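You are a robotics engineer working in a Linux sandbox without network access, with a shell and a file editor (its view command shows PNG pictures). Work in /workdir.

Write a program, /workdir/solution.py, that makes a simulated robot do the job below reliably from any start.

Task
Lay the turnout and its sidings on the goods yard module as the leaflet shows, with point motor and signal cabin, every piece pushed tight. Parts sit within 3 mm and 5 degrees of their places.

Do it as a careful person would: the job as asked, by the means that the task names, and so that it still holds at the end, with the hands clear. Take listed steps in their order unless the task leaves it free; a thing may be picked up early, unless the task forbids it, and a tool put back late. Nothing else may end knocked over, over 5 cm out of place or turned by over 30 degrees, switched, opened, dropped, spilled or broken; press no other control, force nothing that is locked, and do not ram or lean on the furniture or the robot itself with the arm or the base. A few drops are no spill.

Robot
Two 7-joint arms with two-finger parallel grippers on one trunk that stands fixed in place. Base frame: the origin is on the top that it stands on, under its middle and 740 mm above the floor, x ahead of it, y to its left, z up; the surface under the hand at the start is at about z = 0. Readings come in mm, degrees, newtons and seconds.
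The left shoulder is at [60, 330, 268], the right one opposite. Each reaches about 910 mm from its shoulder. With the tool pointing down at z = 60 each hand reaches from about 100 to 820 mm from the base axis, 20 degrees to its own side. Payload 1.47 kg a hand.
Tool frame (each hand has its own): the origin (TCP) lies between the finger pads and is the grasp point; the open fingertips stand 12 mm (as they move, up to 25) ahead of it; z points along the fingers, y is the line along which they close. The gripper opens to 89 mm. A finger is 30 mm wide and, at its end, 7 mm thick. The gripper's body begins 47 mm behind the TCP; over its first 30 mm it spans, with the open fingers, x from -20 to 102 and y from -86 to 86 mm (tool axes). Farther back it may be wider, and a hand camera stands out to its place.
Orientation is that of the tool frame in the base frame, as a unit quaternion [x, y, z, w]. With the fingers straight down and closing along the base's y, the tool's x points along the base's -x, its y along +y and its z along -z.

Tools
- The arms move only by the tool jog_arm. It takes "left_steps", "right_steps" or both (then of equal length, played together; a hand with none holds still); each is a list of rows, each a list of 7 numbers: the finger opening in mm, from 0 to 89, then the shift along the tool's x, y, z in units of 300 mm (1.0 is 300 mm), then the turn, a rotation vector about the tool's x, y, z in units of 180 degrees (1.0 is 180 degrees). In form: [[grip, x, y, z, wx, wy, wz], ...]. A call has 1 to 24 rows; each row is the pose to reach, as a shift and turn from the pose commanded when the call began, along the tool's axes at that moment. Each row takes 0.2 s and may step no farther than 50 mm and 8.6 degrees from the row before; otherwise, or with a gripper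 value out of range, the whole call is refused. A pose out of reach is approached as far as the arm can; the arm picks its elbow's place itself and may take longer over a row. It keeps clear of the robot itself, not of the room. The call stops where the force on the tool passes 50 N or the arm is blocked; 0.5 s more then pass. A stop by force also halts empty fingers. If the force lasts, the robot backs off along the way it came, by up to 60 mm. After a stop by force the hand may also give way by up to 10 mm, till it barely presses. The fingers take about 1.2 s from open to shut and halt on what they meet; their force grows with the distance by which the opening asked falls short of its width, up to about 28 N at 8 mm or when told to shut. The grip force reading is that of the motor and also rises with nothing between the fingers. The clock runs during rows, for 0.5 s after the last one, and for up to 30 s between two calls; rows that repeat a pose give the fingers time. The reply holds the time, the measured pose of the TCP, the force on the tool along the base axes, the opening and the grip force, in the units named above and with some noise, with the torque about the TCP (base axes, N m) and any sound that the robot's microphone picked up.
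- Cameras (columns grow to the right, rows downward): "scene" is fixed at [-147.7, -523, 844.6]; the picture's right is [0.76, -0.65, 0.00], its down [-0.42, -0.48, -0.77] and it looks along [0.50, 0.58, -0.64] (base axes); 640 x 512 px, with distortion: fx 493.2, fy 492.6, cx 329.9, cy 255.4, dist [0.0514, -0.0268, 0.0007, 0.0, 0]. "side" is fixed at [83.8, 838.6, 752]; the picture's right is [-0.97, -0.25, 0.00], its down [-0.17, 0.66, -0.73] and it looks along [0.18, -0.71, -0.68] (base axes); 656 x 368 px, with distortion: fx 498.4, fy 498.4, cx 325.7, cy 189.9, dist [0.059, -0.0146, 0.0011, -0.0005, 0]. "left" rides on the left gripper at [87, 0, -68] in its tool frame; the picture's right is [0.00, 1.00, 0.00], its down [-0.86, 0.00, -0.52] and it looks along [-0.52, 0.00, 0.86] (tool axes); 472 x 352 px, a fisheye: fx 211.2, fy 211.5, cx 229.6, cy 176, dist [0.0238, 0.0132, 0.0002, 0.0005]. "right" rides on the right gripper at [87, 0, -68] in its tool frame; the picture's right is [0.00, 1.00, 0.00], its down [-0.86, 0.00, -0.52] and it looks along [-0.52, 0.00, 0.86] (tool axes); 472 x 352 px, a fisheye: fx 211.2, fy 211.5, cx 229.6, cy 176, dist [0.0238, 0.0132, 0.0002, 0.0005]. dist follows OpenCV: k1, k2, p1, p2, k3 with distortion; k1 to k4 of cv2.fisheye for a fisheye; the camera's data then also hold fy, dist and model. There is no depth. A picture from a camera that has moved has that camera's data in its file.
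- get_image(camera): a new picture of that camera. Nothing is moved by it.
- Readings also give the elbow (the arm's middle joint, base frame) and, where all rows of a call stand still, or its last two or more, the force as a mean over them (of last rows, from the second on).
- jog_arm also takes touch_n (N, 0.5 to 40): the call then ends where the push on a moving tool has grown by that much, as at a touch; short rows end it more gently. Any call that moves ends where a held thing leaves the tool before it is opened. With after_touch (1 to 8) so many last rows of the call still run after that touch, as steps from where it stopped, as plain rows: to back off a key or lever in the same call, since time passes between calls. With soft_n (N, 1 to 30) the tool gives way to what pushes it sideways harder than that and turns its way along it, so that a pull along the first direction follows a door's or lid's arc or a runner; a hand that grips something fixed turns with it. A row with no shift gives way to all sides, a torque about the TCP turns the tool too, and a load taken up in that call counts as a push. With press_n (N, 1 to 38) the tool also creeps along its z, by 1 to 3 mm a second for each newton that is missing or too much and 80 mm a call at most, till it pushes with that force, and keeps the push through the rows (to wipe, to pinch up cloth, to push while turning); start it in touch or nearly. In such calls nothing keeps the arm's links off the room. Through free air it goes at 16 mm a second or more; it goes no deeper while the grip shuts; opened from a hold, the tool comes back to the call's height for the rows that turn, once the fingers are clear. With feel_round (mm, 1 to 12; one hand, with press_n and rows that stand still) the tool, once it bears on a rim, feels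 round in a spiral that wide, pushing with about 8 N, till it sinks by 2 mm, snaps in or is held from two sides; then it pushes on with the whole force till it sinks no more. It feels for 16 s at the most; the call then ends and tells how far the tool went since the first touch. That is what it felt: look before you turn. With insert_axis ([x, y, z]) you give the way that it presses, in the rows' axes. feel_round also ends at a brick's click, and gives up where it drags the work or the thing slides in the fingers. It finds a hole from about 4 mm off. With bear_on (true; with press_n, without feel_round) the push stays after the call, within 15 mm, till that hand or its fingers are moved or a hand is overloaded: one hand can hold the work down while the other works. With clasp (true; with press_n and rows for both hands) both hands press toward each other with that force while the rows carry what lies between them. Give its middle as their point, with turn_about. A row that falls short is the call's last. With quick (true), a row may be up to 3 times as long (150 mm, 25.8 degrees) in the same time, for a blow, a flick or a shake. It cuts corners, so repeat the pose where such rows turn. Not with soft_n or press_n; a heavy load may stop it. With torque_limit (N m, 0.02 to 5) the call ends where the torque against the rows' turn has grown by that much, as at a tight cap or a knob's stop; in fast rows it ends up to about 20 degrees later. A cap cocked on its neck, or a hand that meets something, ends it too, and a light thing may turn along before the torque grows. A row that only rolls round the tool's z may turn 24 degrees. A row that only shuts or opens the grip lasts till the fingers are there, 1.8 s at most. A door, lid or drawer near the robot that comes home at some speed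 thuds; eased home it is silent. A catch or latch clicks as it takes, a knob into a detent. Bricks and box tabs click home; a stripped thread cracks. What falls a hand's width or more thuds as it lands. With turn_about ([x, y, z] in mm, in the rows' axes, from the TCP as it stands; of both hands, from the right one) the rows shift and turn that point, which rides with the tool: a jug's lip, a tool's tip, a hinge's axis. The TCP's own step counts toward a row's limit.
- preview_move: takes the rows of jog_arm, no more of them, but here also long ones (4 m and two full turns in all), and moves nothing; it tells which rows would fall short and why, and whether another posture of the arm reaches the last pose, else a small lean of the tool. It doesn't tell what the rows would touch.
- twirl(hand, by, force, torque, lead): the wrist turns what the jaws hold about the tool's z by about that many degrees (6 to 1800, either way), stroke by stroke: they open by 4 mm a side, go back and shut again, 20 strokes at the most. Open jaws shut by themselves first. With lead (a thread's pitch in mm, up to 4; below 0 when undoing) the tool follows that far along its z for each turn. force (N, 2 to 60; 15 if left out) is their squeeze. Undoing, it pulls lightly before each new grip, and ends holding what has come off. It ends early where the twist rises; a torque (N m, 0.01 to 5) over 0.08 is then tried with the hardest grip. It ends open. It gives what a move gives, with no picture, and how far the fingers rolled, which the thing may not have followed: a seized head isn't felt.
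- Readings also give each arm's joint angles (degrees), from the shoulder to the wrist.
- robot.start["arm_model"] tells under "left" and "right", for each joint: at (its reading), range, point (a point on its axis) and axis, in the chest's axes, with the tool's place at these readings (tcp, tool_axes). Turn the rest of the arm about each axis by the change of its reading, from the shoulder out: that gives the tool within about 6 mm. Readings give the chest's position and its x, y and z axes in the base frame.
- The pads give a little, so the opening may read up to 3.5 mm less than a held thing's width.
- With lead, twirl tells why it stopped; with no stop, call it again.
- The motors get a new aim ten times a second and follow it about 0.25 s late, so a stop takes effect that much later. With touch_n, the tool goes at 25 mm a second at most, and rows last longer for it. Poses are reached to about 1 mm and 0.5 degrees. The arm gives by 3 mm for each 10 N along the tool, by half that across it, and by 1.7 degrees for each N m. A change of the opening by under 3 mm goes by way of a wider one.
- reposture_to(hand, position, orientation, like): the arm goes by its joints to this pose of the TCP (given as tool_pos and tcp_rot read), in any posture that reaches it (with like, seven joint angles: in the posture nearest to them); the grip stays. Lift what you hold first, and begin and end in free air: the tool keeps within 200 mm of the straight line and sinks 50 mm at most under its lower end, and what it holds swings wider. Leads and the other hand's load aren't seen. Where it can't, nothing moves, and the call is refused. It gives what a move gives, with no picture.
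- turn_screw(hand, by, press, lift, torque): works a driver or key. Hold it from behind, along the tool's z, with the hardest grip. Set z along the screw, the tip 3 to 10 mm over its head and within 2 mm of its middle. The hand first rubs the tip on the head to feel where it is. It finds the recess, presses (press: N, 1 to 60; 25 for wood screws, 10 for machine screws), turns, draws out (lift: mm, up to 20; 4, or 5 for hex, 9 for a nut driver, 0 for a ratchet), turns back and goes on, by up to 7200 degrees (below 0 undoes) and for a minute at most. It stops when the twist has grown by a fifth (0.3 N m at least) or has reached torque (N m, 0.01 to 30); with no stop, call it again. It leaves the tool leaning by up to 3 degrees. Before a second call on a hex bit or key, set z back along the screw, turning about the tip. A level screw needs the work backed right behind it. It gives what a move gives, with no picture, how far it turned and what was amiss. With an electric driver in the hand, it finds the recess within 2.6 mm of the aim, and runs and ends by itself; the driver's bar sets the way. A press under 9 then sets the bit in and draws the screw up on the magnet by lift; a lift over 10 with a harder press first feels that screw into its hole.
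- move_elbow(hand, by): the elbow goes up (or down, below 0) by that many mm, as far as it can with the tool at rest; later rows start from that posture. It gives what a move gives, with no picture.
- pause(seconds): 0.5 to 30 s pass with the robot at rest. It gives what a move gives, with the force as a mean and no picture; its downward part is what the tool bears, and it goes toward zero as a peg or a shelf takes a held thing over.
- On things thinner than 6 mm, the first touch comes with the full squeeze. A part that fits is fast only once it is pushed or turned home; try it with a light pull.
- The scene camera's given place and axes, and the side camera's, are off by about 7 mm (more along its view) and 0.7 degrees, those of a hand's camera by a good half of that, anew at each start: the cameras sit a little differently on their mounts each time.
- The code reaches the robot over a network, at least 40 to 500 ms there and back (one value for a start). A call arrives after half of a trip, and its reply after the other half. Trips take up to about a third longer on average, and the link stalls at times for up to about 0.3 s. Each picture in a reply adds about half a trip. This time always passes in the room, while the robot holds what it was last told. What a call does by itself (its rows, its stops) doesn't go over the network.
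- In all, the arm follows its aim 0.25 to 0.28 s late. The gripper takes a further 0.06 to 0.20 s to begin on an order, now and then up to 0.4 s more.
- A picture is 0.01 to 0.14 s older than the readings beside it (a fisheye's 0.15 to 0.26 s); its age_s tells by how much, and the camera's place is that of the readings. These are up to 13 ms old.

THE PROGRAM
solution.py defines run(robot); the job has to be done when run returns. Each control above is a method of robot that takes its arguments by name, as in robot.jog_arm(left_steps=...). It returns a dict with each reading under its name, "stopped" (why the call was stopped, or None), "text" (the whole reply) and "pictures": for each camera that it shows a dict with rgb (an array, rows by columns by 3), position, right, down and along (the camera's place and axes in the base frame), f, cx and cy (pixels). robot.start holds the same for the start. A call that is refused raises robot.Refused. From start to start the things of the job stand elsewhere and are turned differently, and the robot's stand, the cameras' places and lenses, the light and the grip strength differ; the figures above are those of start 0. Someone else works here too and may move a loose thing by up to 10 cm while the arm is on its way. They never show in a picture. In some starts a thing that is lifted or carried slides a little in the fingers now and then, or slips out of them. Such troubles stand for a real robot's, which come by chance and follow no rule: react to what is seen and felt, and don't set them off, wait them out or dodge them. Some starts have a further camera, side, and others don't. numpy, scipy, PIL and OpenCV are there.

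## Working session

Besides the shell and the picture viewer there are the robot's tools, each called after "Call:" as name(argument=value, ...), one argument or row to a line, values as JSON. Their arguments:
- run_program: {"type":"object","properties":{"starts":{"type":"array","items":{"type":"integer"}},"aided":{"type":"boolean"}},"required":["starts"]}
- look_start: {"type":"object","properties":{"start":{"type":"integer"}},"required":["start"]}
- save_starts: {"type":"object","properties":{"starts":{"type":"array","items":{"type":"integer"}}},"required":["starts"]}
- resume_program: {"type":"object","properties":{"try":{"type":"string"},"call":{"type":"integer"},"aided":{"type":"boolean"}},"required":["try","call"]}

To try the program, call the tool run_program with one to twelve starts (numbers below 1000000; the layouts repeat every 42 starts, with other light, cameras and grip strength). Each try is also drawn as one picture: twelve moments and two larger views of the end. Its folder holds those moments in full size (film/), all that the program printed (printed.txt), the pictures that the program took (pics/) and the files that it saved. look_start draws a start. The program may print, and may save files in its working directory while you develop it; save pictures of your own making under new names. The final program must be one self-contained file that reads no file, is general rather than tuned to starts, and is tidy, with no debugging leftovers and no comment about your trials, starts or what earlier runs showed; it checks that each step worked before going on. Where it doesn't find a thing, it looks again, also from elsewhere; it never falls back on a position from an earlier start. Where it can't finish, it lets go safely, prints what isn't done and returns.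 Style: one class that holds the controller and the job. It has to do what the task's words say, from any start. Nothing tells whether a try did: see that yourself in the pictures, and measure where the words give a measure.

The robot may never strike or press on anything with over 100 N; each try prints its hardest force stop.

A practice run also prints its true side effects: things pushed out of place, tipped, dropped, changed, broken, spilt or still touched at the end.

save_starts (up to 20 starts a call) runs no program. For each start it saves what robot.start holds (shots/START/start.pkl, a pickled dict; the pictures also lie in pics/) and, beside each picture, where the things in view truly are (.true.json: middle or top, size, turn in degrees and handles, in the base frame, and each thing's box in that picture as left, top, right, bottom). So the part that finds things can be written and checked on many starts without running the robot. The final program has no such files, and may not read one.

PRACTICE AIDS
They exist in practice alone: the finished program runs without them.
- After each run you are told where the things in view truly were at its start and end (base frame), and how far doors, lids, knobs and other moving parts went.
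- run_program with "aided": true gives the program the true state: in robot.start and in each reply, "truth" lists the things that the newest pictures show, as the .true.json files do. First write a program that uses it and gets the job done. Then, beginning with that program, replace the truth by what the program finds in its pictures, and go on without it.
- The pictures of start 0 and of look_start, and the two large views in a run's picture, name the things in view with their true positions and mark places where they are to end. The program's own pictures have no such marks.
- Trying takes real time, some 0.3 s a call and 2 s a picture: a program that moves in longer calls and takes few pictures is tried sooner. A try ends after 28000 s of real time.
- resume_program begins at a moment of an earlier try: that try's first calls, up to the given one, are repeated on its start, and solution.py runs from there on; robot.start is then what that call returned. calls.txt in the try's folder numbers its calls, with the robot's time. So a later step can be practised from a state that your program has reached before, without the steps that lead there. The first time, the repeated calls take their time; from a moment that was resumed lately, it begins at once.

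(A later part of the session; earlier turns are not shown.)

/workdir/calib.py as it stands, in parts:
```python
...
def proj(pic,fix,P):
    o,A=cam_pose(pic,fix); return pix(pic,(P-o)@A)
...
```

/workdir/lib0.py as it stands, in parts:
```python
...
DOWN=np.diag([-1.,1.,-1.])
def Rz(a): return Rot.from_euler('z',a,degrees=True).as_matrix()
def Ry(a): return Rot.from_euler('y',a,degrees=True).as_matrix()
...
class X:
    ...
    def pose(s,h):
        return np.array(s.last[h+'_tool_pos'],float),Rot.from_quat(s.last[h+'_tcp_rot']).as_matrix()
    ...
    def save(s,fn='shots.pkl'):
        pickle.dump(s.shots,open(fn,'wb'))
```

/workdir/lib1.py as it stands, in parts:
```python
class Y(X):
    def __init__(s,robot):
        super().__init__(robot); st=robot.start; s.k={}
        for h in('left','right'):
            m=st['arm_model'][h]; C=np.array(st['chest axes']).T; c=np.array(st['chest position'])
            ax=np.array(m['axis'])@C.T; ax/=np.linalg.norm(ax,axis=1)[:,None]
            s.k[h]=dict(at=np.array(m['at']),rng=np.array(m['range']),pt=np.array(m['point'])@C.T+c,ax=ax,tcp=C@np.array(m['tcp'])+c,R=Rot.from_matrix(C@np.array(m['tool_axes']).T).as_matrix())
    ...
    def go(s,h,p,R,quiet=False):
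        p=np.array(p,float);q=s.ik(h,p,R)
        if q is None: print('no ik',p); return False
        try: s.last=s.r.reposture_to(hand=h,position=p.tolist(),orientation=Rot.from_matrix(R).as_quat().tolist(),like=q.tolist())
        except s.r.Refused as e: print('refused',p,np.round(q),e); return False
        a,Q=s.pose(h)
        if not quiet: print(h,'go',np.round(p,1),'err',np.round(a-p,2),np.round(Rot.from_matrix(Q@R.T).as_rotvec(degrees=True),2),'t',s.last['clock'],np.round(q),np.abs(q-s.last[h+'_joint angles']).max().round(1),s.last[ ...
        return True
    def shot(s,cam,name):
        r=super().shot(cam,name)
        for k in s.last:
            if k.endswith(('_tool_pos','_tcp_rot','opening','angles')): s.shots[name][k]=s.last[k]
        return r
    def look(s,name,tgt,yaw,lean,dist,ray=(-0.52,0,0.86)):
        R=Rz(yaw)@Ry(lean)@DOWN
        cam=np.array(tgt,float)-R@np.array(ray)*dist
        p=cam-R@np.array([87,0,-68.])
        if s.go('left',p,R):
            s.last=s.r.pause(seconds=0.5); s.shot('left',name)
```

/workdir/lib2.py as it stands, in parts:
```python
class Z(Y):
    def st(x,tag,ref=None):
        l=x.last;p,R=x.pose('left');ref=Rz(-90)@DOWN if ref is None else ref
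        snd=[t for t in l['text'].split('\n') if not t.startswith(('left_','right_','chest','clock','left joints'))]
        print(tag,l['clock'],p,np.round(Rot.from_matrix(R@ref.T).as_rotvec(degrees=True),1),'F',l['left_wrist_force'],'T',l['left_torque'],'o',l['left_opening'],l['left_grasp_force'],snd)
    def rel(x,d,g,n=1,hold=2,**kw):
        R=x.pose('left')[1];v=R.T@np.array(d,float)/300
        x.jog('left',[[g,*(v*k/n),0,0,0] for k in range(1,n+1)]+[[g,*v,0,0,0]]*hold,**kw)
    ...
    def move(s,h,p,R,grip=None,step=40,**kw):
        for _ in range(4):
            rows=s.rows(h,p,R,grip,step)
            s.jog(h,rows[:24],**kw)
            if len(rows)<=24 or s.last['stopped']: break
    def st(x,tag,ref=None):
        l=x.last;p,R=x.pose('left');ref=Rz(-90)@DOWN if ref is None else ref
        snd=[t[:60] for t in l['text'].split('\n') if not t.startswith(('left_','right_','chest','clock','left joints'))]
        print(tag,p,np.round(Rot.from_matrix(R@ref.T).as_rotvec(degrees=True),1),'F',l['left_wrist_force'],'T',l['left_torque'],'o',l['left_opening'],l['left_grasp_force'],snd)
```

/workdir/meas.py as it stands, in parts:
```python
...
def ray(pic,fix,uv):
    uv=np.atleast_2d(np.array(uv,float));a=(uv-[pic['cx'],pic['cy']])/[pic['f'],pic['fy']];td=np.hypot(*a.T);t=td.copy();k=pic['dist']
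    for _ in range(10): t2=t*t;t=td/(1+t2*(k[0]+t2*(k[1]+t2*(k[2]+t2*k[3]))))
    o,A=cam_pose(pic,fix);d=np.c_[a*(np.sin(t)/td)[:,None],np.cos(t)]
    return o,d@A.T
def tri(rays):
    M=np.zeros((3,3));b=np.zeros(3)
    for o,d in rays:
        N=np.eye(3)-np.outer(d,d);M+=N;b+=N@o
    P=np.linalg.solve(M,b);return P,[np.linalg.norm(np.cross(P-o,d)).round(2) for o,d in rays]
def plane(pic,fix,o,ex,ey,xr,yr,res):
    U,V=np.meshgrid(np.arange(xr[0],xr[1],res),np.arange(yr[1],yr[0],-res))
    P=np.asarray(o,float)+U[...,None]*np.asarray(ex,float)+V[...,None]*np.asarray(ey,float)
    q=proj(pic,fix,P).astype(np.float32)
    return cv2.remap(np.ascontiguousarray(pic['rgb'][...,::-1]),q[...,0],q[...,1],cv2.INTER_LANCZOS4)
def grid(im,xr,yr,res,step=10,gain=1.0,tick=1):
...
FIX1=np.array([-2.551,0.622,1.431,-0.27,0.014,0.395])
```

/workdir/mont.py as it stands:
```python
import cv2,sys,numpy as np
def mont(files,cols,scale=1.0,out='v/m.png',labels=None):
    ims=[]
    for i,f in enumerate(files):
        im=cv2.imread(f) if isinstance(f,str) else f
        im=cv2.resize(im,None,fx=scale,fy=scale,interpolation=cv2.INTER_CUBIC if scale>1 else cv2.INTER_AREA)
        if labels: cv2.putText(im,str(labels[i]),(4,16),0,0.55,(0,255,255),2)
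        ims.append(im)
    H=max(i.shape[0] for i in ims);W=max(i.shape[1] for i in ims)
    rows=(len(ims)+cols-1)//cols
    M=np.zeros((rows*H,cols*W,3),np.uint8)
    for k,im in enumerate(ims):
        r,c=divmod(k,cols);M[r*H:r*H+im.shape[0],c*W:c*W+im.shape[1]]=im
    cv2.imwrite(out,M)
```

View /workdir/start0/pics/000_scene.png

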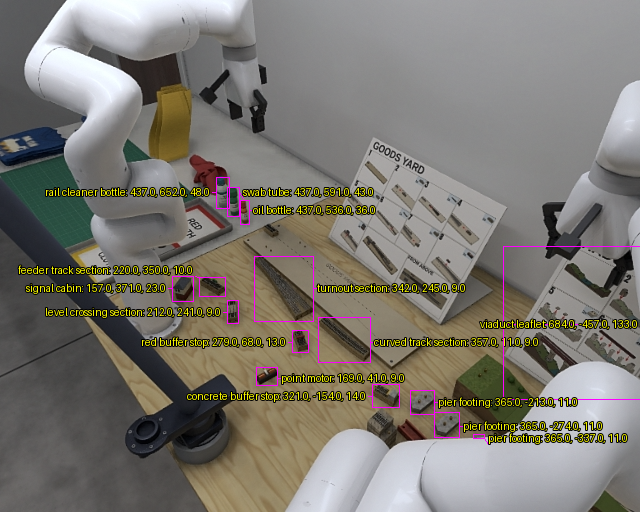

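```bash
cd /workdir; ls runs/010_start1 runs/010_start1/*/ | head -50; python -c "
import pickle
s=pickle.load(open('shots/1/start.pkl','rb'))
import json,glob
print(glob.glob('shots/1/**',recursive=True))
for f in glob.glob('shots/1/pics/*scene.true.json'):
    for t in json.load(open(f)) if isinstance(json.load(open(f)),list) else json.load(open(f)).items(): print(t)
"
```

```text
runs/010_start1:
calls.txt
film
film.png
pics
printed.txt
shots.pkl
solution.py

runs/010_start1/film/:
00_0s.png
01_6s.png
02_6s.png
03_12s.png
04_20s.png
05_20s.png
06_25s.png
07_25s.png
08_31s.png
09_37s.png
10_37s.png
11_40s.png

runs/010_start1/pics/:
000_left.json
000_left.png
000_right.json
000_right.png
000_scene.json
000_scene.png
000_side.json
000_side.png
010_left.json
010_left.png
014_left.json
014_left.png
017_left.json
017_left.png
023_left.json
023_left.png
['shots/1/', 'shots/1/start.pkl', 'shots/1/pics', 'shots/1/pics/000_scene.png', 'shots/1/pics/000_left.json', 'shots/1/pics/000_left.png', 'shots/1/pics/000_side.true.json', 'shots/1/pics/000_scene.json', 'shots/1/pics/000_scene.true.json', 'shots/1/pics/000_right.true.json', 'shots/1/pics/000_right.png', 'shots/1/pics/000_left.true.json', 'shots/1/pics/000_side.json', 'shots/1/pics/000_right.json', 'shots/1/pics/000_side.png']
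('time_s', 0.0)
('things', [{'name': 'feeder track section', 'centre': [259.0, 499.0, 10.0], 'size': [22.0, 20.0, 71.0], 'yaw': -16.0, 'tilt': 90, 'foot_top_z': [0.0, 20.0], 'box': [251, 205, 260, 228]}, {'name': 'turnout section', 'centre': [335.0, 371.0, 9.0], 'size': [49.0, 18.0, 245.0], 'yaw': -3.0, 'tilt': 90, 'foot_top_z': [0.0, 18.0], 'box': [288, 188, 367, 291]}, {'name': 'level crossing section', 'centre': [239.0, 275.0, 9.0], 'size': [22.0, 18.0, 63.0], 'yaw': 29.0, 'tilt': 90, 'foot_top_z': [0.0, 18.0], 'box': [288, 286, 325, 311]}, {'name': 'red buffer stop', 'centre': [238.0, 174.0, 13.0], 'size': [22.0, 26.0, 53.0], 'yaw': 4.0, 'tilt': 90, 'foot_top_z': [0.0, 27.0], 'box': [326, 326, 354, 357]}, {'name': 'curved track section', 'centre': [330.0, 123.0, 9.0], 'size': [39.0, 18.0, 147.0], 'yaw': 11.0, 'tilt': 90, 'foot_top_z': [0.0, 18.0], 'box': [369, 301, 437, 371]}, {'name': 'concrete buffer stop', 'centre': [312.0, -29.0, 14.0], 'size': [22.0, 28.0, 53.0], 'yaw': -29.0, 'tilt': 90, 'foot_top_z': [0.0, 28.0], 'box': [445, 394, 467, 430]}, {'name': 'point motor', 'centre': [244.0, 407.0, 9.0], 'size': [42.0, 27.0, 18.0], 'yaw': -67.0, 'tilt': 0, 'foot_top_z': [0.0, 18.0], 'box': [258, 235, 281, 253]}, {'name': 'signal cabin', 'centre': [176.0, 435.0, 23.0], 'size': [44.0, 28.0, 45.0], 'yaw': 32.0, 'tilt': 0, 'foot_top_z': [0.0, 45.0], 'box': [215, 242, 239, 267]}, {'name': 'pier footing', 'centre': [365.0, -112.0, 11.0], 'size': [26.0, 56.0, 22.0], 'yaw': -91.0, 'tilt': 0, 'foot_top_z': [0.0, 22.0], 'box': [504, 419, 536, 450]}, {'name': 'grey cleaning caddy', 'centre': [187.0, 715.0, 12.0], 'size': [190.0, 404.0, 24.0], 'yaw': -90.0, 'tilt': 0, 'foot_top_z': [0.0, 24.0], 'box': [48, 91, 269, 237]}, {'name': 'stone abutment', 'centre': [250.0, -114.0, 31.0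], 'size': [40.0, 38.0, 62.0], 'yaw': 94.0, 'tilt': 0, 'foot_top_z': [0.0, 62.0], 'box': [445, 453, 489, 504]}, {'name': 'pier footing', 'centre': [365.0, -174.0, 11.0], 'size': [26.0, 56.0, 22.0], 'yaw': -91.0, 'tilt': 0, 'foot_top_z': [0.0, 22.0], 'box': [535, 453, 569, 486]}, {'name': 'goods yard leaflet', 'centre': [659.0, 191.0, 133.0], 'size': [420.0, 193.0, 265.0], 'yaw': -87.0, 'tilt': 0, 'foot_top_z': [0.0, 265.0], 'box': [399, 34, 662, 322]}, {'name': 'girder span', 'centre': [297.0, -165.0, 8.0], 'size': [89.0, 23.0, 16.0], 'yaw': -92.0, 'tilt': 0, 'foot_top_z': [0.0, 16.0], 'box': [486, 460, 545, 521]}, {'name': 'pier footing', 'centre': [365.0, -236.0, 11.0], 'size': [26.0, 56.0, 22.0], 'yaw': -93.0, 'tilt': 0, 'foot_top_z': [0.0, 22.0], 'box': [568, 490, 604, 521]}])
```

```bash
cd /workdir; cat > exp7.py <<'EOF'
def run(robot):
    x=Z(robot);st,rel=x.st,x.rel
    T={t['name'].split()[0]:t for t in robot.start['truth']}
    x.go('right',[300,-450,337],Rz(-90)@DOWN,1)
    x.go('left',[350,500,250],Rz(-90)@DOWN,1)
    def lay(name,off,s,ang,joint):
        t=T[name];Q=Rz(t['yaw']);d=Q@Rz(ang)@[0,1,0]
        c=np.array([*t['centre'][:2],0])+Q@[off[0],off[1],0]-s*d
        R=Rz(t['yaw']+ang-90)@DOWN
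        x.go('left',[c[0],c[1],90],R,1)
        rel([0,0,0],32,hold=0)
        x.move('left',[c[0],c[1],52],R,step=15);x.shot('left',name+'_above')
        x.move('left',[c[0],c[1],28],R,step=5,touch_n=4)
        rel([0,0,0],14,hold=0);st(name+' closed')
        rel([0,0,48],14,n=4,hold=3);st('lifted')
        if x.last['left_opening']<17: return False
        x.shot('left',name+'_lifted');x.shot('side',name+'_side')
        R=Rz(ang-90)@DOWN;d=Rz(ang)@[0,1,0];p=np.array([*joint,0])-(s+11)*d
        x.move('left',p+[0,0,75],R,step=20)
        if x.last['left_opening']<17: return False
        x.move('left',p+[0,0,46],R,step=10);x.shot('left',name+'_low')
        rel([0,0,-12],14,n=8,hold=0,touch_n=3);st('down')
        e=p-x.pose('left')[0];e[2]=0
        rel(e,14,hold=0);x.shot('left',name+'_down')
        rel(d*22,14,n=22,hold=0,touch_n=10);st('pushed');print('   travel',(x.pose('left')[0]-p)@d)
        rel([0,0,0],28,hold=0);st('open')
        rel([0,0,50],28,n=3,hold=0);r=x.shot('left',name+'_up')
        print([(t['centre'],t['yaw']) for t in r['truth'] if t['name'].startswith(name)])
        return True
    for a in (('feeder',(0,28.5),32,0,(455.7,507.5)),('turnout',(13.5,115.5),50,0,(455.7,443.5)),('level',(0,24.5),28,0,(455.7,205.5)),('red',(0,19.5),23,0,(455.7,149.5)),
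              ('curved',(8.65,66),62,-9.46,(428.9,206.5)),('concrete',(0,19.5),23,0,(411.7,64.5))):
        if not lay(*a): break
    x.save()
EOF
cat lib0.py lib1.py lib2.py exp7.py > solution.py; python - <<'EOF'
import pickle
S=pickle.load(open('/workdir/runs/005_start1/shots.pkl','rb'));print(list(S))
S=pickle.load(open('/workdir/runs/007_start1/shots.pkl','rb'));print(list(S))
S=pickle.load(open('/workdir/runs/004_start1/shots.pkl','rb'));print(list(S))
EOF
```

```text
['board520', 'board420', 'board320', 'board220', 'board120', 'board20', 'board-60', 'parts20', 'parts120', 'parts220', 'parts320', 'parts420', 'parts520', 'stub', 'stub45', 'stub90', 'stub90t', 'turnend', 'turnpin', 'feeder', 'motor', 'cross', 'red', 'curve', 'conc']
['cal0', 'cal1', 'cal3', 'cal4', 'cal5', 'cal6', 'cal8', 'cal9', 'cal10', 'cal11', 'cal12', 'cal13', 'cal14', 'board520', 'board440', 'board360', 'board280', 'board200', 'board120', 'board40', 'board-30', 'stub-30', 'stub-90', 'stub-150', 'stub60']
['over', 'leaf0', 'leaf1', 'leaf2', 'leaf3', 'leaf4', 'leaf5', 'leaf6', 'leaf7', 'leaf8', 'leaf9', 'leaf10', 'leaf11']
```

Call:
run_program(
  starts=[1],
  aided=true,
)

```text
start 1: the program ran to its end; ended at 178 s after 115 calls; force stops 0; side effects: none; picture: runs/011_start1/film.png
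truly, at the start (base frame, mm): feeder track section middle [259.0, 499.0, 10.0], turned -16.0 degrees; turnout section middle [335.0, 371.0, 9.0], turned -3.0 degrees; level crossing section middle [239.0, 275.0, 9.0], turned 29.0 degrees; red buffer stop middle [238.0, 174.0, 13.0], turned 4.0 degrees; curved track section middle [330.0, 123.0, 9.0], turned 11.0 degrees; concrete buffer stop middle [312.0, -29.0, 14.0], turned -29.0 degrees; point motor middle [244.0, 407.0, 9.0], turned -67.0 degrees; signal cabin middle [176.0, 435.0, 23.0], turned 32.0 degrees; pier footing middle [365.0, -112.0, 11.0], turned -91.0 degrees; grey cleaning caddy middle [187.0, 715.0, 12.0], turned -90.0 degrees; stone abutment middle [250.0, -114.0, 31.0], turned 94.0 degrees; pier footing middle [365.0, -174.0, 11.0], turned -91.0 degrees; goods yard leaflet middle [659.0, 191.0, 133.0], turned -87.0 degrees; girder span middle [297.0, -165.0, 8.0], turned -92.0 degrees; pier footing middle [365.0, -236.0, 11.0], turned -93.0 degrees
truly, at the end (base frame, mm): feeder track section middle [456.0, 479.0, 22.0], turned 0.0 degrees; turnout section middle [442.0, 328.0, 21.0], turned 0.0 degrees; level crossing section middle [456.0, 181.0, 21.0], turned 0.0 degrees; red buffer stop middle [456.0, 130.0, 25.0], turned 0.0 degrees; curved track section middle [420.0, 139.0, 21.0], turned 0.0 degrees; concrete buffer stop middle [411.0, 46.0, 26.0], turned 0.0 degrees; point motor middle [244.0, 407.0, 9.0], turned -67.0 degrees; signal cabin middle [176.0, 435.0, 23.0], turned 32.0 degrees; pier footing middle [365.0, -112.0, 11.0], turned -91.0 degrees; stone abutment middle [250.0, -114.0, 31.0], turned 94.0 degrees; pier footing middle [365.0, -174.0, 11.0], turned -91.0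 degrees; girder span middle [297.0, -165.0, 8.0], turned -92.0 degrees; goods yard leaflet middle [659.0, 191.0, 133.0], turned -87.0 degrees; pier footing middle [365.0, -236.0, 11.0], turned -93.0 degrees; girder span middle [297.0, -421.0, 8.0], turned -92.0 degrees; track deck middle [242.0, -357.0, 8.0], turned -90.0 degrees
4 ['stopped in row 7 (left hand): the force on the tool changed ']
pushed [455.  178.3  40.2] [-0.2 -0.4 -0.2] F [0.6, -1.3, -0.7] T [0.05, 0.0, 0.04] o 22.1 21.1 ['heard: snap', 'stopped in row 19 (left hand): the force on the tool changed']
   travel 11.800000000000011
open [455.1 178.5  40. ] [ 0.1 -0.2  0.2] F [-0.3, -1.0, 0.0] T [0.0, -0.02, -0.01] o 28.0 0.0 []
[([455.0, 181.0, 21.0], 0.0)]
red closed [239.2 170.6  27.3] [ 0.  -0.2  4. ] F [-1.3, -0.8, 0.2] T [0.0, 0.01, -0.02] o 21.9 21.7 []
lifted [238.6 170.8  75.4] [ 0.  -0.2  4. ] F [0.2, 0.5, -0.2] T [0.02, 0.01, -0.01] o 21.9 21.3 []
down [456.  115.1  39.4] [ 0.2  0.2 -0.2] F [0.4, 0.2, 0.3] T [-0.04, 0.0, 0.0] o 21.9 21.7 ['stopped in row 6 (left hand): the force on the tool changed ']
pushed [454.9 126.2  39.5] [-0.3  0.2 -0.2] F [1.4, -1.2, 0.2] T [-0.03, -0.01, 0.0] o 21.9 22.1 ['heard: snap', 'stopped in row 17 (left hand): the force on the tool changed']
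   travel 10.700000000000003
open [454.8 126.1  39.5] [ 0.1 -0.1 -0.2] F [0.3, -0.5, 0.1] T [-0.03, 0.01, -0.02] o 28.1 0.1 []
[([455.0, 130.0, 25.0], 0.0)]
curved closed [326.7 127.1  28.2] [-0.1 -0.2  1.5] F [0.5, 0.9, 0.3] T [-0.04, -0.01, 0.01] o 22.4 24.2 []
lifted [327.2 127.3  76.8] [-0.1 -0.2  1.5] F [0.5, -0.1, -0.8] T [0.03, 0.04, 0.01] o 22.4 24.6 []
down [417.5 134.3  40.4] [-0.   0.3 -9.7] F [-0.8, 0.1, 0.0] T [0.01, 0.0, 0.02] o 22.4 24.3 ['stopped in row 5 (left hand): the force on the tool changed ']
pushed [418.5 144.   40.7] [-0.4  0.2 -9.5] F [-0.9, -2.0, -1.7] T [-0.01, 0.04, 0.12] o 22.4 24.3 ['heard: snap', 'stopped in row 17 (left hand): the force on the tool changed']
   travel 9.640629678243377
open [418.2 144.3  40.7] [ 0.3  0.5 -9.4] F [-0.8, 1.1, 1.3] T [0.02, -0.01, 0.04] o 28.0 0.0 []
[([421.0, 139.0, 21.0], 0.0)]
concrete closed [309.7 -32.3  28.5] [  0.4  -0.1 -29.2] F [-0.3, -0.2, 0.2] T [0.02, 0.01, 0.0] o 22.0 21.4 []
lifted [309.9 -31.8  75.6] [  0.4  -0.1 -29.2] F [-0.3, -0.4, -0.2] T [0.02, 0.0, 0.02] o 22.0 21.7 []
down [411.4  31.1  40.5] [-0.1  0.1  0.1] F [0.5, 0.5, 0.3] T [0.01, 0.03, 0.01] o 22.0 21.6 ['stopped in row 6 (left hand): the force on the tool changed ']
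pushed [411.3  42.2  40.6] [-0.   0.2 -0. ] F [0.2, -0.4, 0.5] T [0.04, 0.01, -0.06] o 22.0 21.8 ['heard: snap', 'stopped in row 20 (left hand): the force on the tool changed']
   travel 11.700000000000003
open [411.3  42.2  40.5] [-0.   0.2 -0. ] F [-0.1, 0.5, -0.5] T [-0.01, -0.01, 0.05] o 28.0 0.0 []
[([411.0, 46.0, 26.0], 0.0)]
```

```bash
cd /workdir; head -16 runs/011_start1/printed.txt; cat runs/011_start1/calls.txt | tail -3
```

```text
feeder closed [258.5 496.   28.9] [  0.1  -0.4 -16. ] F [0.0, -0.5, 0.2] T [0.04, 0.04, -0.02] o 21.9 21.9 []
lifted [258.5 496.   76.3] [  0.   -0.5 -16. ] F [-0.5, -0.2, -0.5] T [-0.03, -0.02, 0.0] o 21.9 22.2 []
down [455.2 465.2  40.8] [0.1 0.1 0.3] F [0.5, -0.2, 0.3] T [0.03, -0.01, 0.0] o 21.9 22.1 ['stopped in row 6 (left hand): the force on the tool changed ']
pushed [455.8 476.5  40.6] [-0.1  0.1  0.2] F [-0.1, -1.2, 0.6] T [-0.06, 0.06, -0.16] o 21.9 22.0 ['heard: snap', 'stopped in row 18 (left hand): the force on the tool changed']
   travel 12.0
open [455.3 476.4  40.2] [ 0.3 -0.2  0.2] F [0.3, -0.6, -0.2] T [-0.02, 0.01, 0.01] o 28.0 0.1 []
[([456.0, 479.0, 22.0], 0.0)]
turnout closed [351.1 436.1  29.3] [-0.2 -0.  -3. ] F [0.5, -1.7, 4.1] T [-0.12, 0.0, -0.04] o 24.0 25.9 []
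lifted [350.7 436.1  76.5] [ 0.1  0.1 -2.9] F [-0.4, 0.1, -0.9] T [0.06, -0.02, 0.0] o 24.0 25.6 []
down [455.3 382.5  41.5] [-0.1 -0.4 -0. ] F [-0.6, 0.1, 1.0] T [-0.05, 0.06, -0.05] o 24.0 25.5 ['stopped in row 5 (left hand): the force on the tool changed ']
pushed [455.1 394.2  41.2] [-0.6 -0.4 -0.5] F [0.4, -1.9, 0.4] T [-0.12, -0.02, -0.03] o 24.0 25.6 ['heard: snap', 'stopped in row 18 (left hand): the force on the tool changed']
   travel 11.699999999999989
open [455.1 394.2  41.2] [-0.1 -0.1  0.2] F [-0.2, -0.2, 0.5] T [-0.01, -0.02, 0.01] o 28.5 0.1 []
[([443.0, 328.0, 21.0], 0.0)]
no ik [240.69683367 271.93883103  90.        ]
level closed [240.7 272.2  27.9] [ 0.2  0.  28.7] F [-0.8, 0.7, 1.0] T [0.02, -0.01, -0.02] o 22.1 21.7 []
113 175.6 s jog_arm
114 177.1 s jog_arm
115 177.4 s get_image
```

View /workdir/runs/011_start1/film.png

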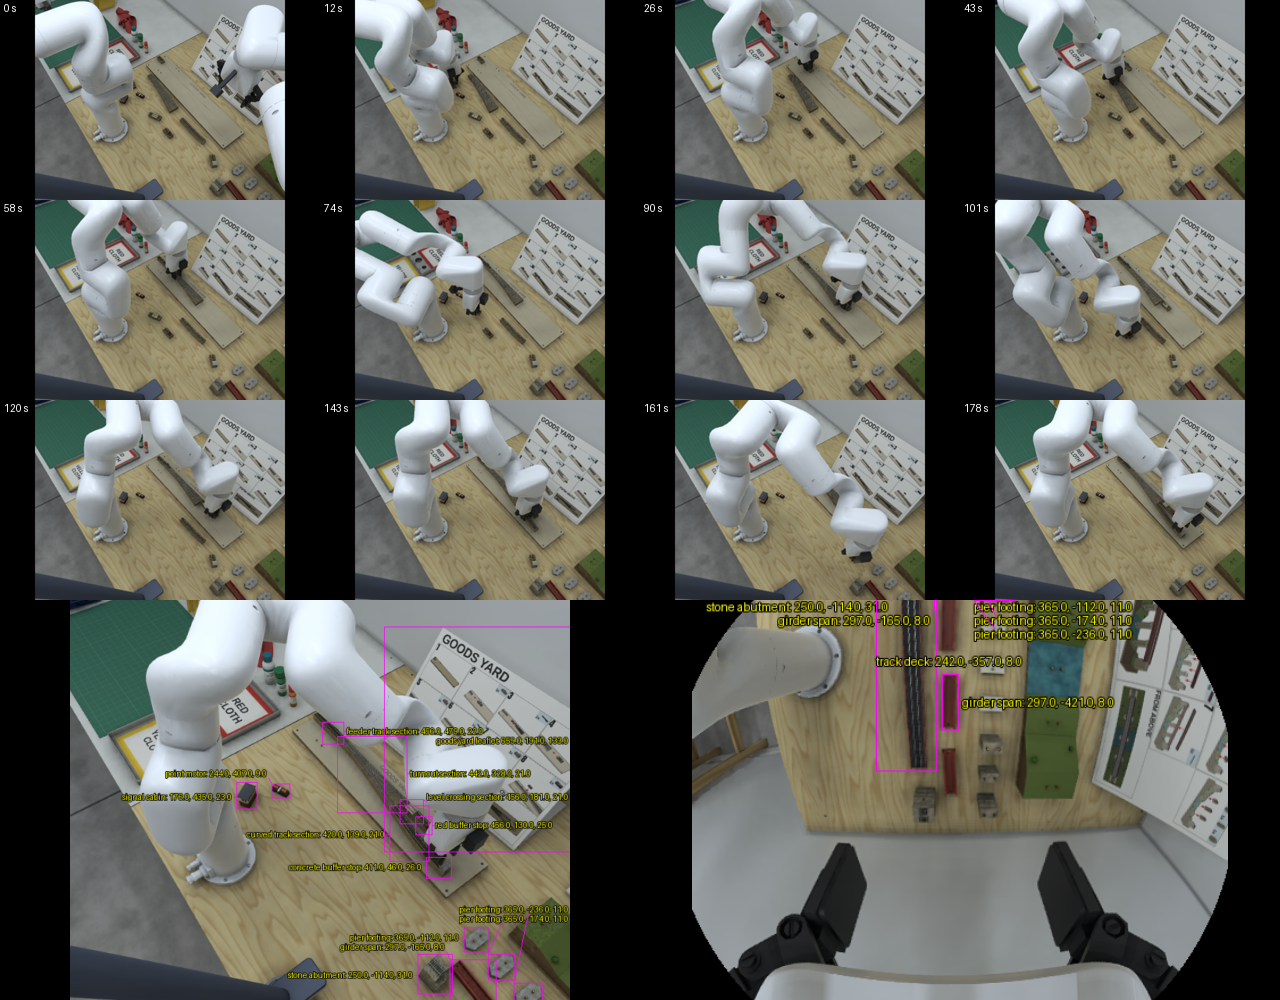

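```bash
cd /workdir; python - <<'EOF'
import pickle
s=pickle.load(open('shots/1/start.pkl','rb'))
print([k for k in s])
open('am1.py','w').write('AM1='+repr({k:s[k] for k in('arm_model','chest axes','chest position')})+'\n')
print(s['arm_model']['left'])
EOF
cat > exp8.py <<'EOF'
def run(robot):
    for k,v in AM1.items(): robot.start.setdefault(k,v)
    x=Z(robot);st,rel=x.st,x.rel
    rel([0,0,60],28,n=3);rel([0,0,0],89,hold=0)
    for y in (20,90,160,230,300,370,440,500):
        x.look(f'top{y}',[445,y,25],-90,31,175)
    for y in (40,140,230,440,480):
        x.look(f'near{y}',[440,y,22],0.01-20,-20,170)
    for y in (130,430,480):
        x.look(f'far{y}',[455,y,22],-170,-5,170)
    for i,(yaw,lean) in enumerate(((-90,0),(-30,0),(-150,0),(180,0),(120,0),(-90,31))):
        x.look(f'peg{i}',[450,450,16],yaw,lean,160)
    for i,(yaw,lean) in enumerate(((-90,31),(180,31),(180,0),(180,-20),(-120,0),(120,0),(-90,0),(-120,-15))):
        x.look(f'mot{i}',[244,407,10],yaw,lean,160)
        x.look(f'cab{i}',[176,435,25],yaw,lean,170)
    x.save()
EOF
sed -i 's/if not quiet: print(h,.go/if not quiet and 0: print(h,'"'"'go/' lib1.py
cat am1.py lib0.py lib1.py lib2.py exp8.py > solution.py
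```

```text
['stopped', 'text', 'clock', 'left_tool_pos', 'left_tcp_rot', 'left_wrist_force', 'left_torque', 'left_opening', 'left_grasp_force', 'left_joint angles', 'left_elbow', 'right_tool_pos', 'right_tcp_rot', 'right_wrist_force', 'right_torque', 'right_opening', 'right_grasp_force', 'right_joint angles', 'right_elbow', 'chest position', 'chest axes', 'pictures', 'arm_model']
{'at': [-86.88, -15.03, -1.64, 112.69, -0.43, 82.34, 91.59], 'range': [[-175.0, 175.0], [-116.0, 118.0], [-175.0, 175.0], [-3.0, 181.0], [-175.0, 175.0], [-95.0, 178.0], [-175.0, 175.0]], 'point': [[60.0, 330.0, 0.0], [60.0, 330.0, 0.0], [55.9, 254.1, 283.0], [57.1, 304.8, 296.6], [66.2, 654.5, 327.8], [66.2, 654.5, 327.8], [68.3, 730.4, 230.8]], 'axis': [[0.0, 0.0, -1.0], [-0.9985, 0.0544, 0.0], [0.0141, 0.259, -0.9658], [-0.9996, 0.0267, -0.0074], [-0.0274, -0.9907, 0.1333], [-0.9996, 0.0277, 0.0], [0.0, 0.0, 1.0]], 'slides': [False, False, False, False, False, False, False], 'tcp': [68.3, 730.4, 81.0], 'tool_axes': [[-1.0, 0.0, 0.0], [0.0, 1.0, 0.0], [0.0, 0.0, -1.0]]}
```

Call:
resume_program(
  try="runs/011_start1",
  call=114,
  aided=true,
)

```text
start 1: the program ran to its end; ended at 281 s after 80 calls; force stops 0; side effects: none; picture: runs/012_start1/film.png
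truly, at the start (base frame, mm): feeder track section middle [259.0, 499.0, 10.0], turned -16.0 degrees; turnout section middle [335.0, 371.0, 9.0], turned -3.0 degrees; level crossing section middle [239.0, 275.0, 9.0], turned 29.0 degrees; red buffer stop middle [238.0, 174.0, 13.0], turned 4.0 degrees; curved track section middle [330.0, 123.0, 9.0], turned 11.0 degrees; concrete buffer stop middle [312.0, -29.0, 14.0], turned -29.0 degrees; point motor middle [244.0, 407.0, 9.0], turned -67.0 degrees; signal cabin middle [176.0, 435.0, 23.0], turned 32.0 degrees; pier footing middle [365.0, -112.0, 11.0], turned -91.0 degrees; grey cleaning caddy middle [187.0, 715.0, 12.0], turned -90.0 degrees; stone abutment middle [250.0, -114.0, 31.0], turned 94.0 degrees; pier footing middle [365.0, -174.0, 11.0], turned -91.0 degrees; goods yard leaflet middle [659.0, 191.0, 133.0], turned -87.0 degrees; girder span middle [297.0, -165.0, 8.0], turned -92.0 degrees; pier footing middle [365.0, -236.0, 11.0], turned -93.0 degrees
truly, at the end (base frame, mm): feeder track section middle [456.0, 479.0, 22.0], turned 0.0 degrees; turnout section middle [442.0, 328.0, 21.0], turned 0.0 degrees; level crossing section middle [456.0, 181.0, 21.0], turned 0.0 degrees; red buffer stop middle [456.0, 130.0, 25.0], turned 0.0 degrees; curved track section middle [420.0, 139.0, 21.0], turned 0.0 degrees; concrete buffer stop middle [412.0, 46.0, 26.0], turned 0.0 degrees; point motor middle [244.0, 407.0, 9.0], turned -67.0 degrees; signal cabin middle [176.0, 435.0, 23.0], turned 32.0 degrees; grey cleaning caddy middle [187.0, 715.0, 12.0], turned -90.0 degrees; oil bottle middle [437.0, 636.0, 36.0], turned -90.0 degrees; girder span middle [297.0, -421.0, 8.0], turned -92.0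 degrees; track deck middle [242.0, -357.0, 8.0], turned -90.0 degrees; swab tube middle [437.0, 691.0, 43.0], turned -90.0 degrees; girder span middle [297.0, -293.0, 8.0], turned -92.0 degrees; pier cap middle [365.0, -299.0, 9.0], turned -87.0 degrees; rail cleaner bottle middle [437.0, 752.0, 48.0], turned -90.0 degrees
no ik [244.         367.89611424  67.70169944]
no ik [176.         395.92405676  92.75153622]
no ik [204.89611424 407.          67.70169944]
no ik [136.92405676 435.          92.75153622]
no ik [240.2 407.   79.6]
no ik [177.4 435.  103.2]
no ik [242.1        403.70910347  79.6       ]
no ik [176.7        436.21243557 103.2       ]
no ik [242.1        410.29089653  79.6       ]
no ik [176.7        433.78756443 103.2       ]
no ik [244.  403.2  79.6]
no ik [176.  436.4 103.2]
```

```bash
cd /workdir; mkdir -p v; python - <<'EOF'
from meas import *
from mont import mont
S=pickle.load(open('runs/012_start1/shots.pkl','rb'));print(list(S))
ims=[]
for k in ['top440','top300','top160','top20']:
    y=int(k[3:]);xr=(y+60,y-60)
    im=plane(S[k],FIX1,[0,0,27],[0,-1,0],[1,0,0],(-y-80,-y+80),(385,500),0.2)
    ims.append(grid(im,(-y-80,-y+80),(385,500),0.2,gain=1.6))
mont(ims,2,1.0,'v/m.png')
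EOF
```

```text
['top20', 'top90', 'top160', 'top230', 'top300', 'top370', 'top440', 'top500', 'near40', 'near140', 'near230', 'near440', 'near480', 'far130', 'far430', 'far480', 'peg0', 'peg1', 'peg2', 'peg3', 'peg4', 'peg5', 'mot3', 'cab3', 'mot7', 'cab7']
```

View /workdir/v/m.png

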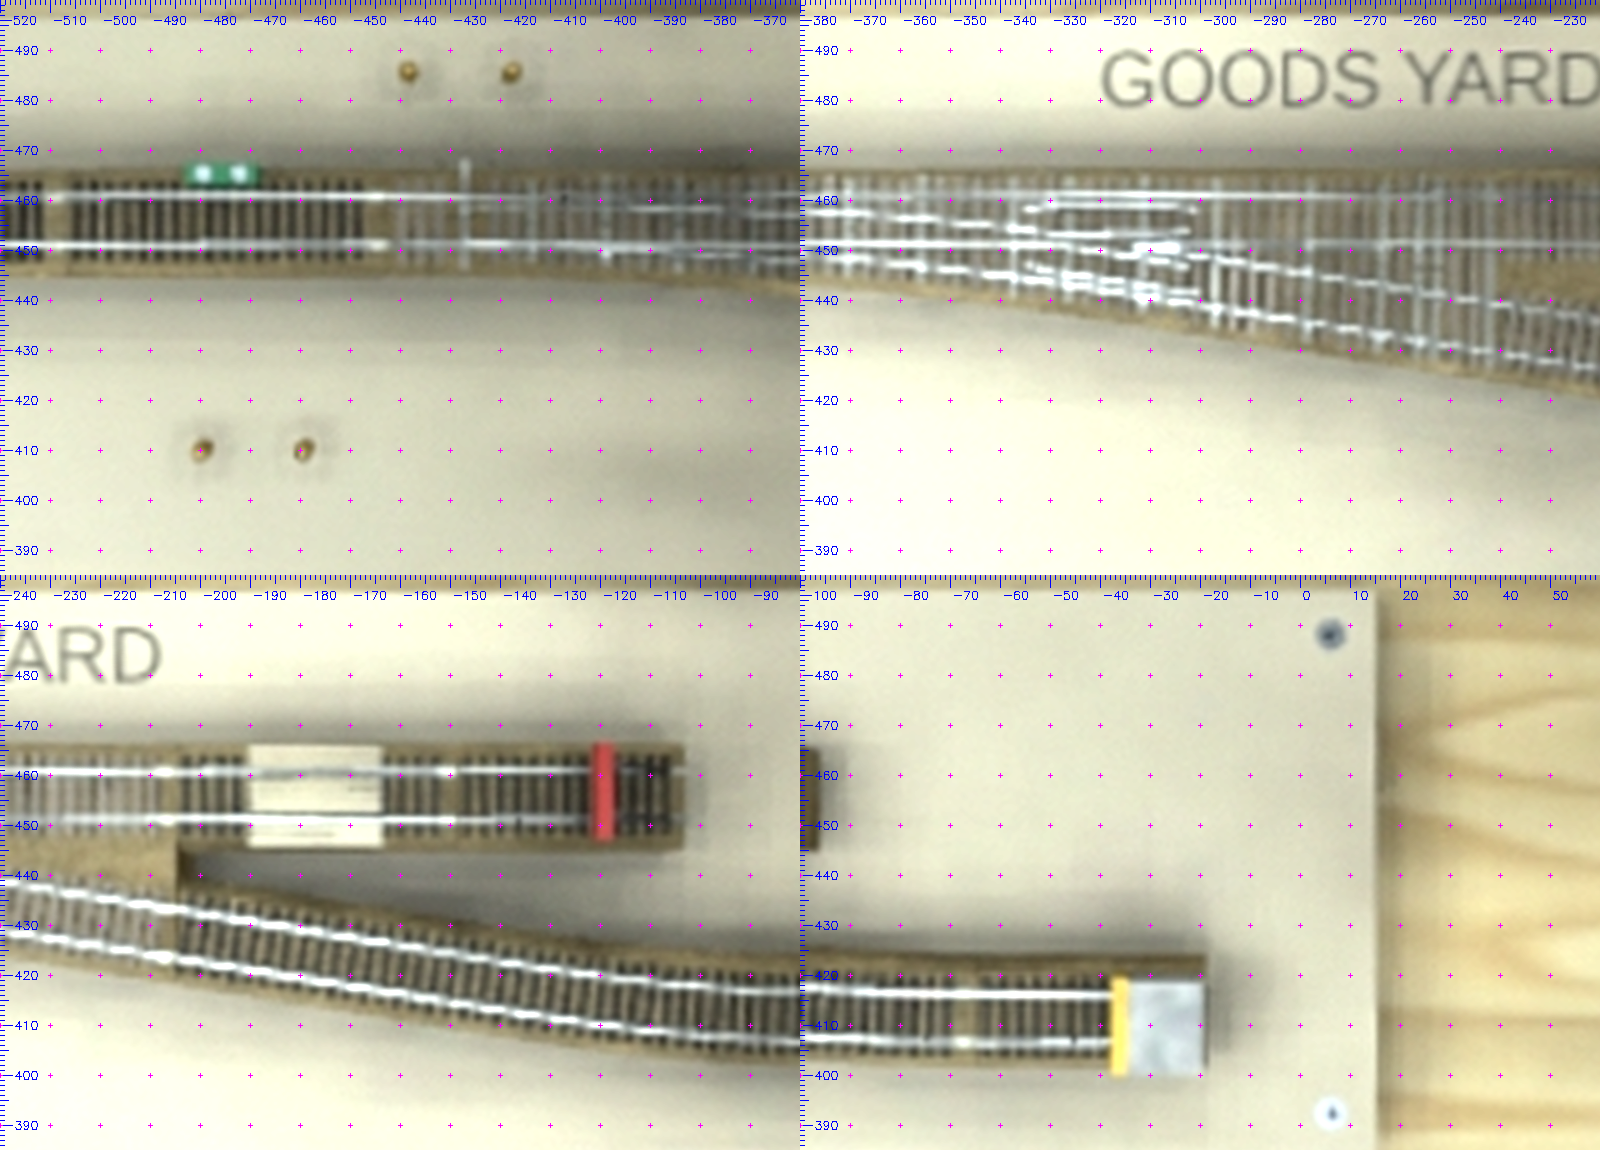

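```bash
cd /workdir; python - <<'EOF'
from meas import *
from mont import mont
S=pickle.load(open('runs/012_start1/shots.pkl','rb'))
S5=pickle.load(open('runs/005_start1/shots.pkl','rb'))
def crop(p,P,h=40,s=5,g=1.7):
    u,v=proj(p,FIX1,np.array(P,float)).round().astype(int)
    im=cv2.getRectSubPix(np.ascontiguousarray(p['rgb'][...,::-1]),(2*h,2*h),(float(u),float(v)))
    return np.clip(cv2.resize(im,None,fx=s,fy=s,interpolation=cv2.INTER_LANCZOS4)*g,0,255).astype(np.uint8)
ims=[];lab=[]
for D,k,P in [(S,'mot3',(244,407,10)),(S,'mot7',(244,407,10)),(S5,'motor',(244,407,10)),(S5,'parts420',(244,407,10)),(S,'cab3',(176,435,25)),(S,'cab7',(176,435,25)),(S5,'parts420',(176,435,25)),(S5,'parts520',(176,435,25)),(S,'near440',(407,472,16)),(S,'near480',(407,472,16)),(S,'far430',(489,428,16)),(S,'peg3',(489,428,16))]:
    ims.append(crop(D[k],P));lab.append(k)
mont(ims,4,1.0,'v/m.png',lab)
EOF
```

```text
(no output)
```

View /workdir/v/m.png

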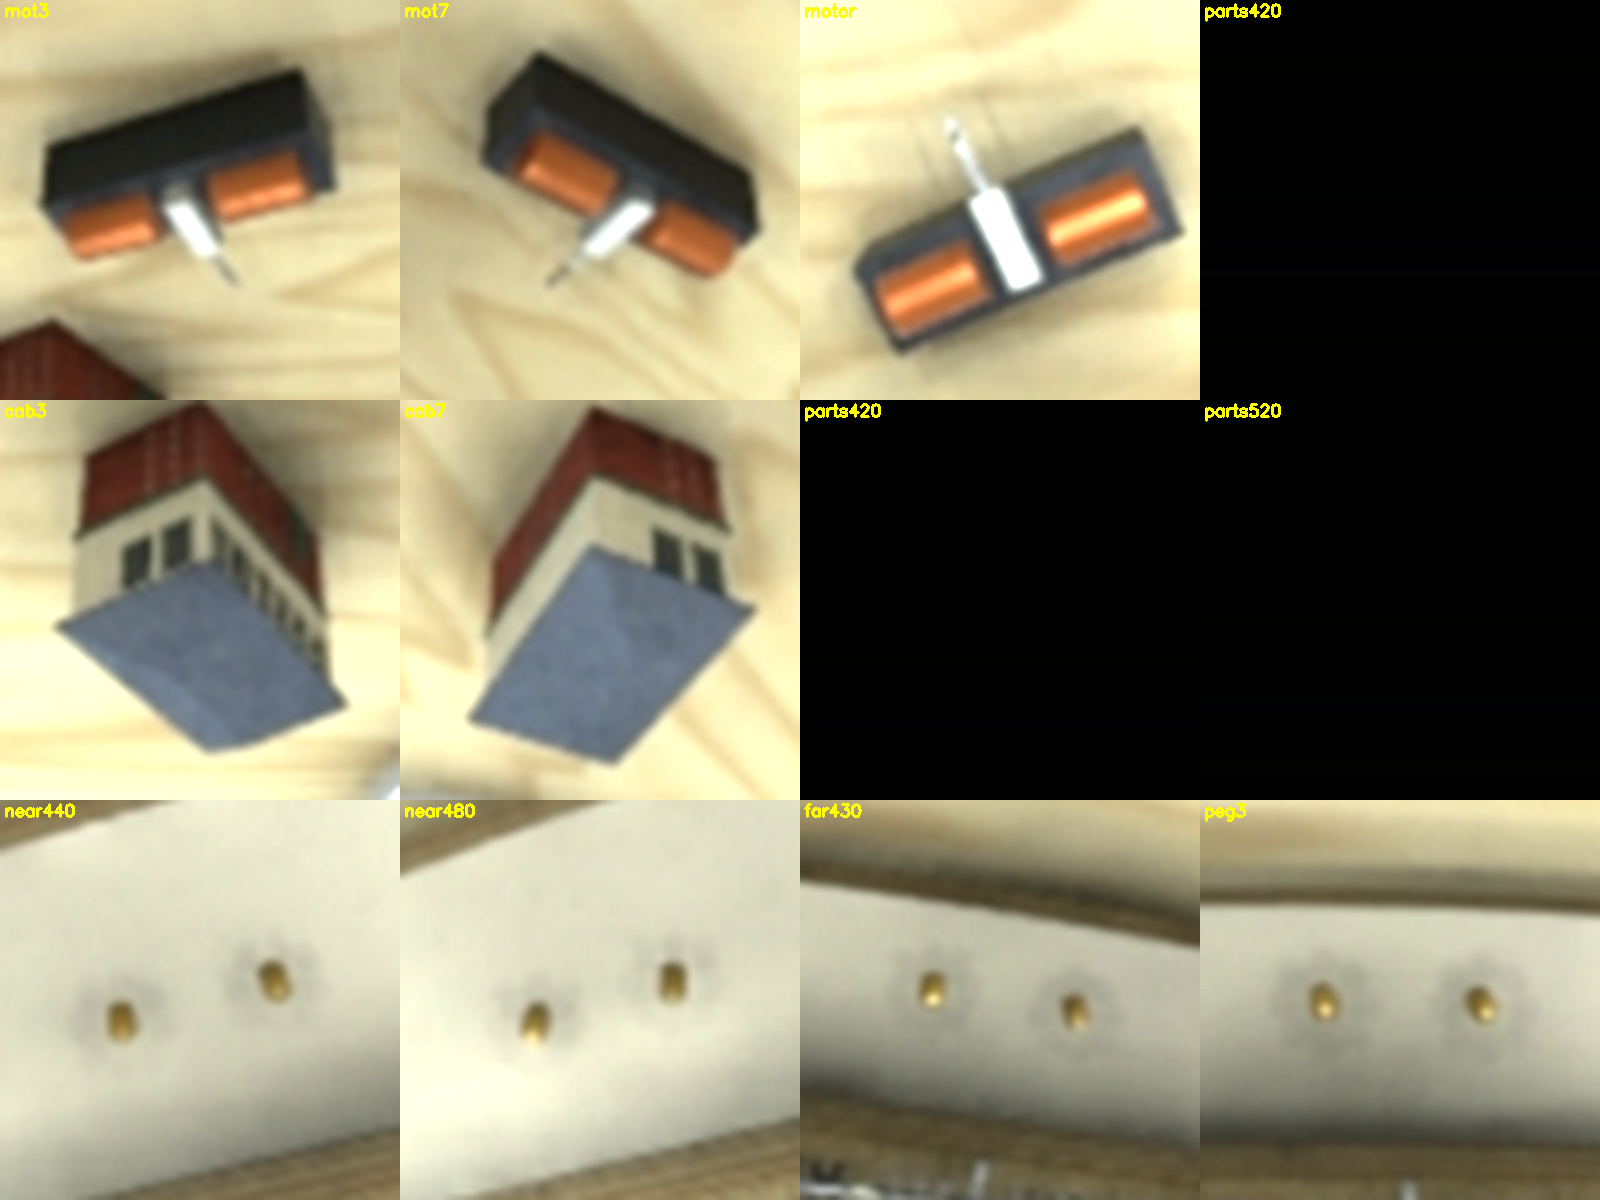

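```bash
cd /workdir; cat > pegs.py <<'EOF'
from meas import *
S=pickle.load(open('runs/012_start1/shots.pkl','rb'))
def cen(p,P,f,h=7):
    q=proj(p,FIX1,np.array(P,float));u,v=q.round().astype(int)
    if not(h+5<v<195 and np.hypot(u-236,v-176)<195): return None
    w=p['rgb'][v-h:v+h+1,u-h:u+h+1].astype(float)+3
    a=f(w);a=a-np.median(a);a=np.where(a>0.3*a.max(),a,0)
    V,U=np.mgrid[-h:h+1,-h:h+1]
    return np.array([u+(a*U).sum()/a.sum(),v+(a*V).sum()/a.sum()])
for P in [(407.3,483.3,15),(407.3,461.3,15),(489,438.7,15),(489,416.7,15)]:
    rays=[]
    for k,p in S.items():
        if k[:3] in('mot','cab') or np.linalg.norm(np.array(p['position'])-P)>230: continue
        c=cen(p,P,lambda w:-w[...,2])
        if c is None: continue
        o,d=ray(p,FIX1,c);rays.append((o,d[0]))
    X,e=tri(rays);print(X.round(2),[float(v) for v in e])
EOF
python pegs.py
```

```text
[408.07 482.54  14.62] [0.57, 0.29, 0.1, 0.27, 0.47, 0.17, 0.35, 0.36, 0.26]
[408.14 460.72  14.39] [0.45, 0.25, 0.29, 0.35, 0.12, 0.24, 0.26]
[488.29 438.33  14.66] [0.53, 0.12, 0.38, 0.21, 0.15, 0.27, 0.32, 0.3, 0.15]
[488.2  416.3   14.15] [0.61, 0.54, 0.35, 0.25, 0.2, 0.58, 0.46]
```

```bash
cd /workdir; cat > exp9.py <<'EOF'
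def run(robot):
    for k,v in AM1.items(): robot.start.setdefault(k,v)
    x=Z(robot);rel=x.rel
    def st(t,R): x.st(t,R);print('    ',x.last['left_joint angles'])
    rel([0,0,60],28,n=3);rel([0,0,0],60,hold=0)
    def put(name,c,R,z,w,dyaw,tgt):
        c=np.array([*c,0.])
        x.go('left',[400,400,200],Rz(-90)@DOWN)
        x.go('left',c+[0,0,130],R);st('over',R)
        rel([0,0,0],w+16,hold=0)
        x.move('left',c+[0,0,z+40],R,step=15);x.shot('left',name+'_above')
        x.move('left',c+[0,0,z],R,step=5,touch_n=4);x.shot('left',name+'_open')
        g=w-8
        rel([0,0,0],g,hold=0);st(name+' closed',R);x.shot('left',name+'_closed')
        rel([0,0,100],g,n=6,hold=3);st('lifted',R)
        x.shot('left',name+'_lifted')
        R=Rz(dyaw)@R;p=np.array([*tgt,12.+z])
        x.go('left',p+[0,0,70],R);st('carried',R)
        x.move('left',p+[0,0,14],R,step=10);x.shot('left',name+'_low');st('low',R)
        rel([0,0,-22],g,n=22,hold=0,touch_n=10);st('pushed',R);x.shot('left',name+'_down')
        rel([0,0,0],w+12,hold=0);st('open',R)
        rel([0,0,50],w+12,n=3,hold=0);r=x.shot('left',name+'_up')
        print([(t['centre'],t['yaw']) for t in r['truth'] if t['name'].startswith(name)])
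    put('point',(250,409.5),Rz(-157)@Ry(-15)@DOWN,30,42,-23,(488.25,427.3))
    put('signal',(176,435),Rz(32)@Ry(35)@DOWN,42,28,-122,(408.1,471.6))
    for i,(yaw,lean) in enumerate(((-90,0),(-30,0),(-150,0),(180,0),(120,0),(-90,31),(-20,-25),(30,-20),(-60,-20),(90,0))):
        x.look(f'end{i}',[440,455,30],yaw,lean,190)
    x.save()
EOF
python - <<'EOF'
exec(open('/workdir/lib0.py').read())
print((Rz(0)@Ry(35)@DOWN).round(2))
EOF
cat am1.py lib0.py lib1.py lib2.py exp9.py > solution.py
```

```text
[[-0.82  0.   -0.57]
 [ 0.    1.    0.  ]
 [ 0.57  0.   -0.82]]
```

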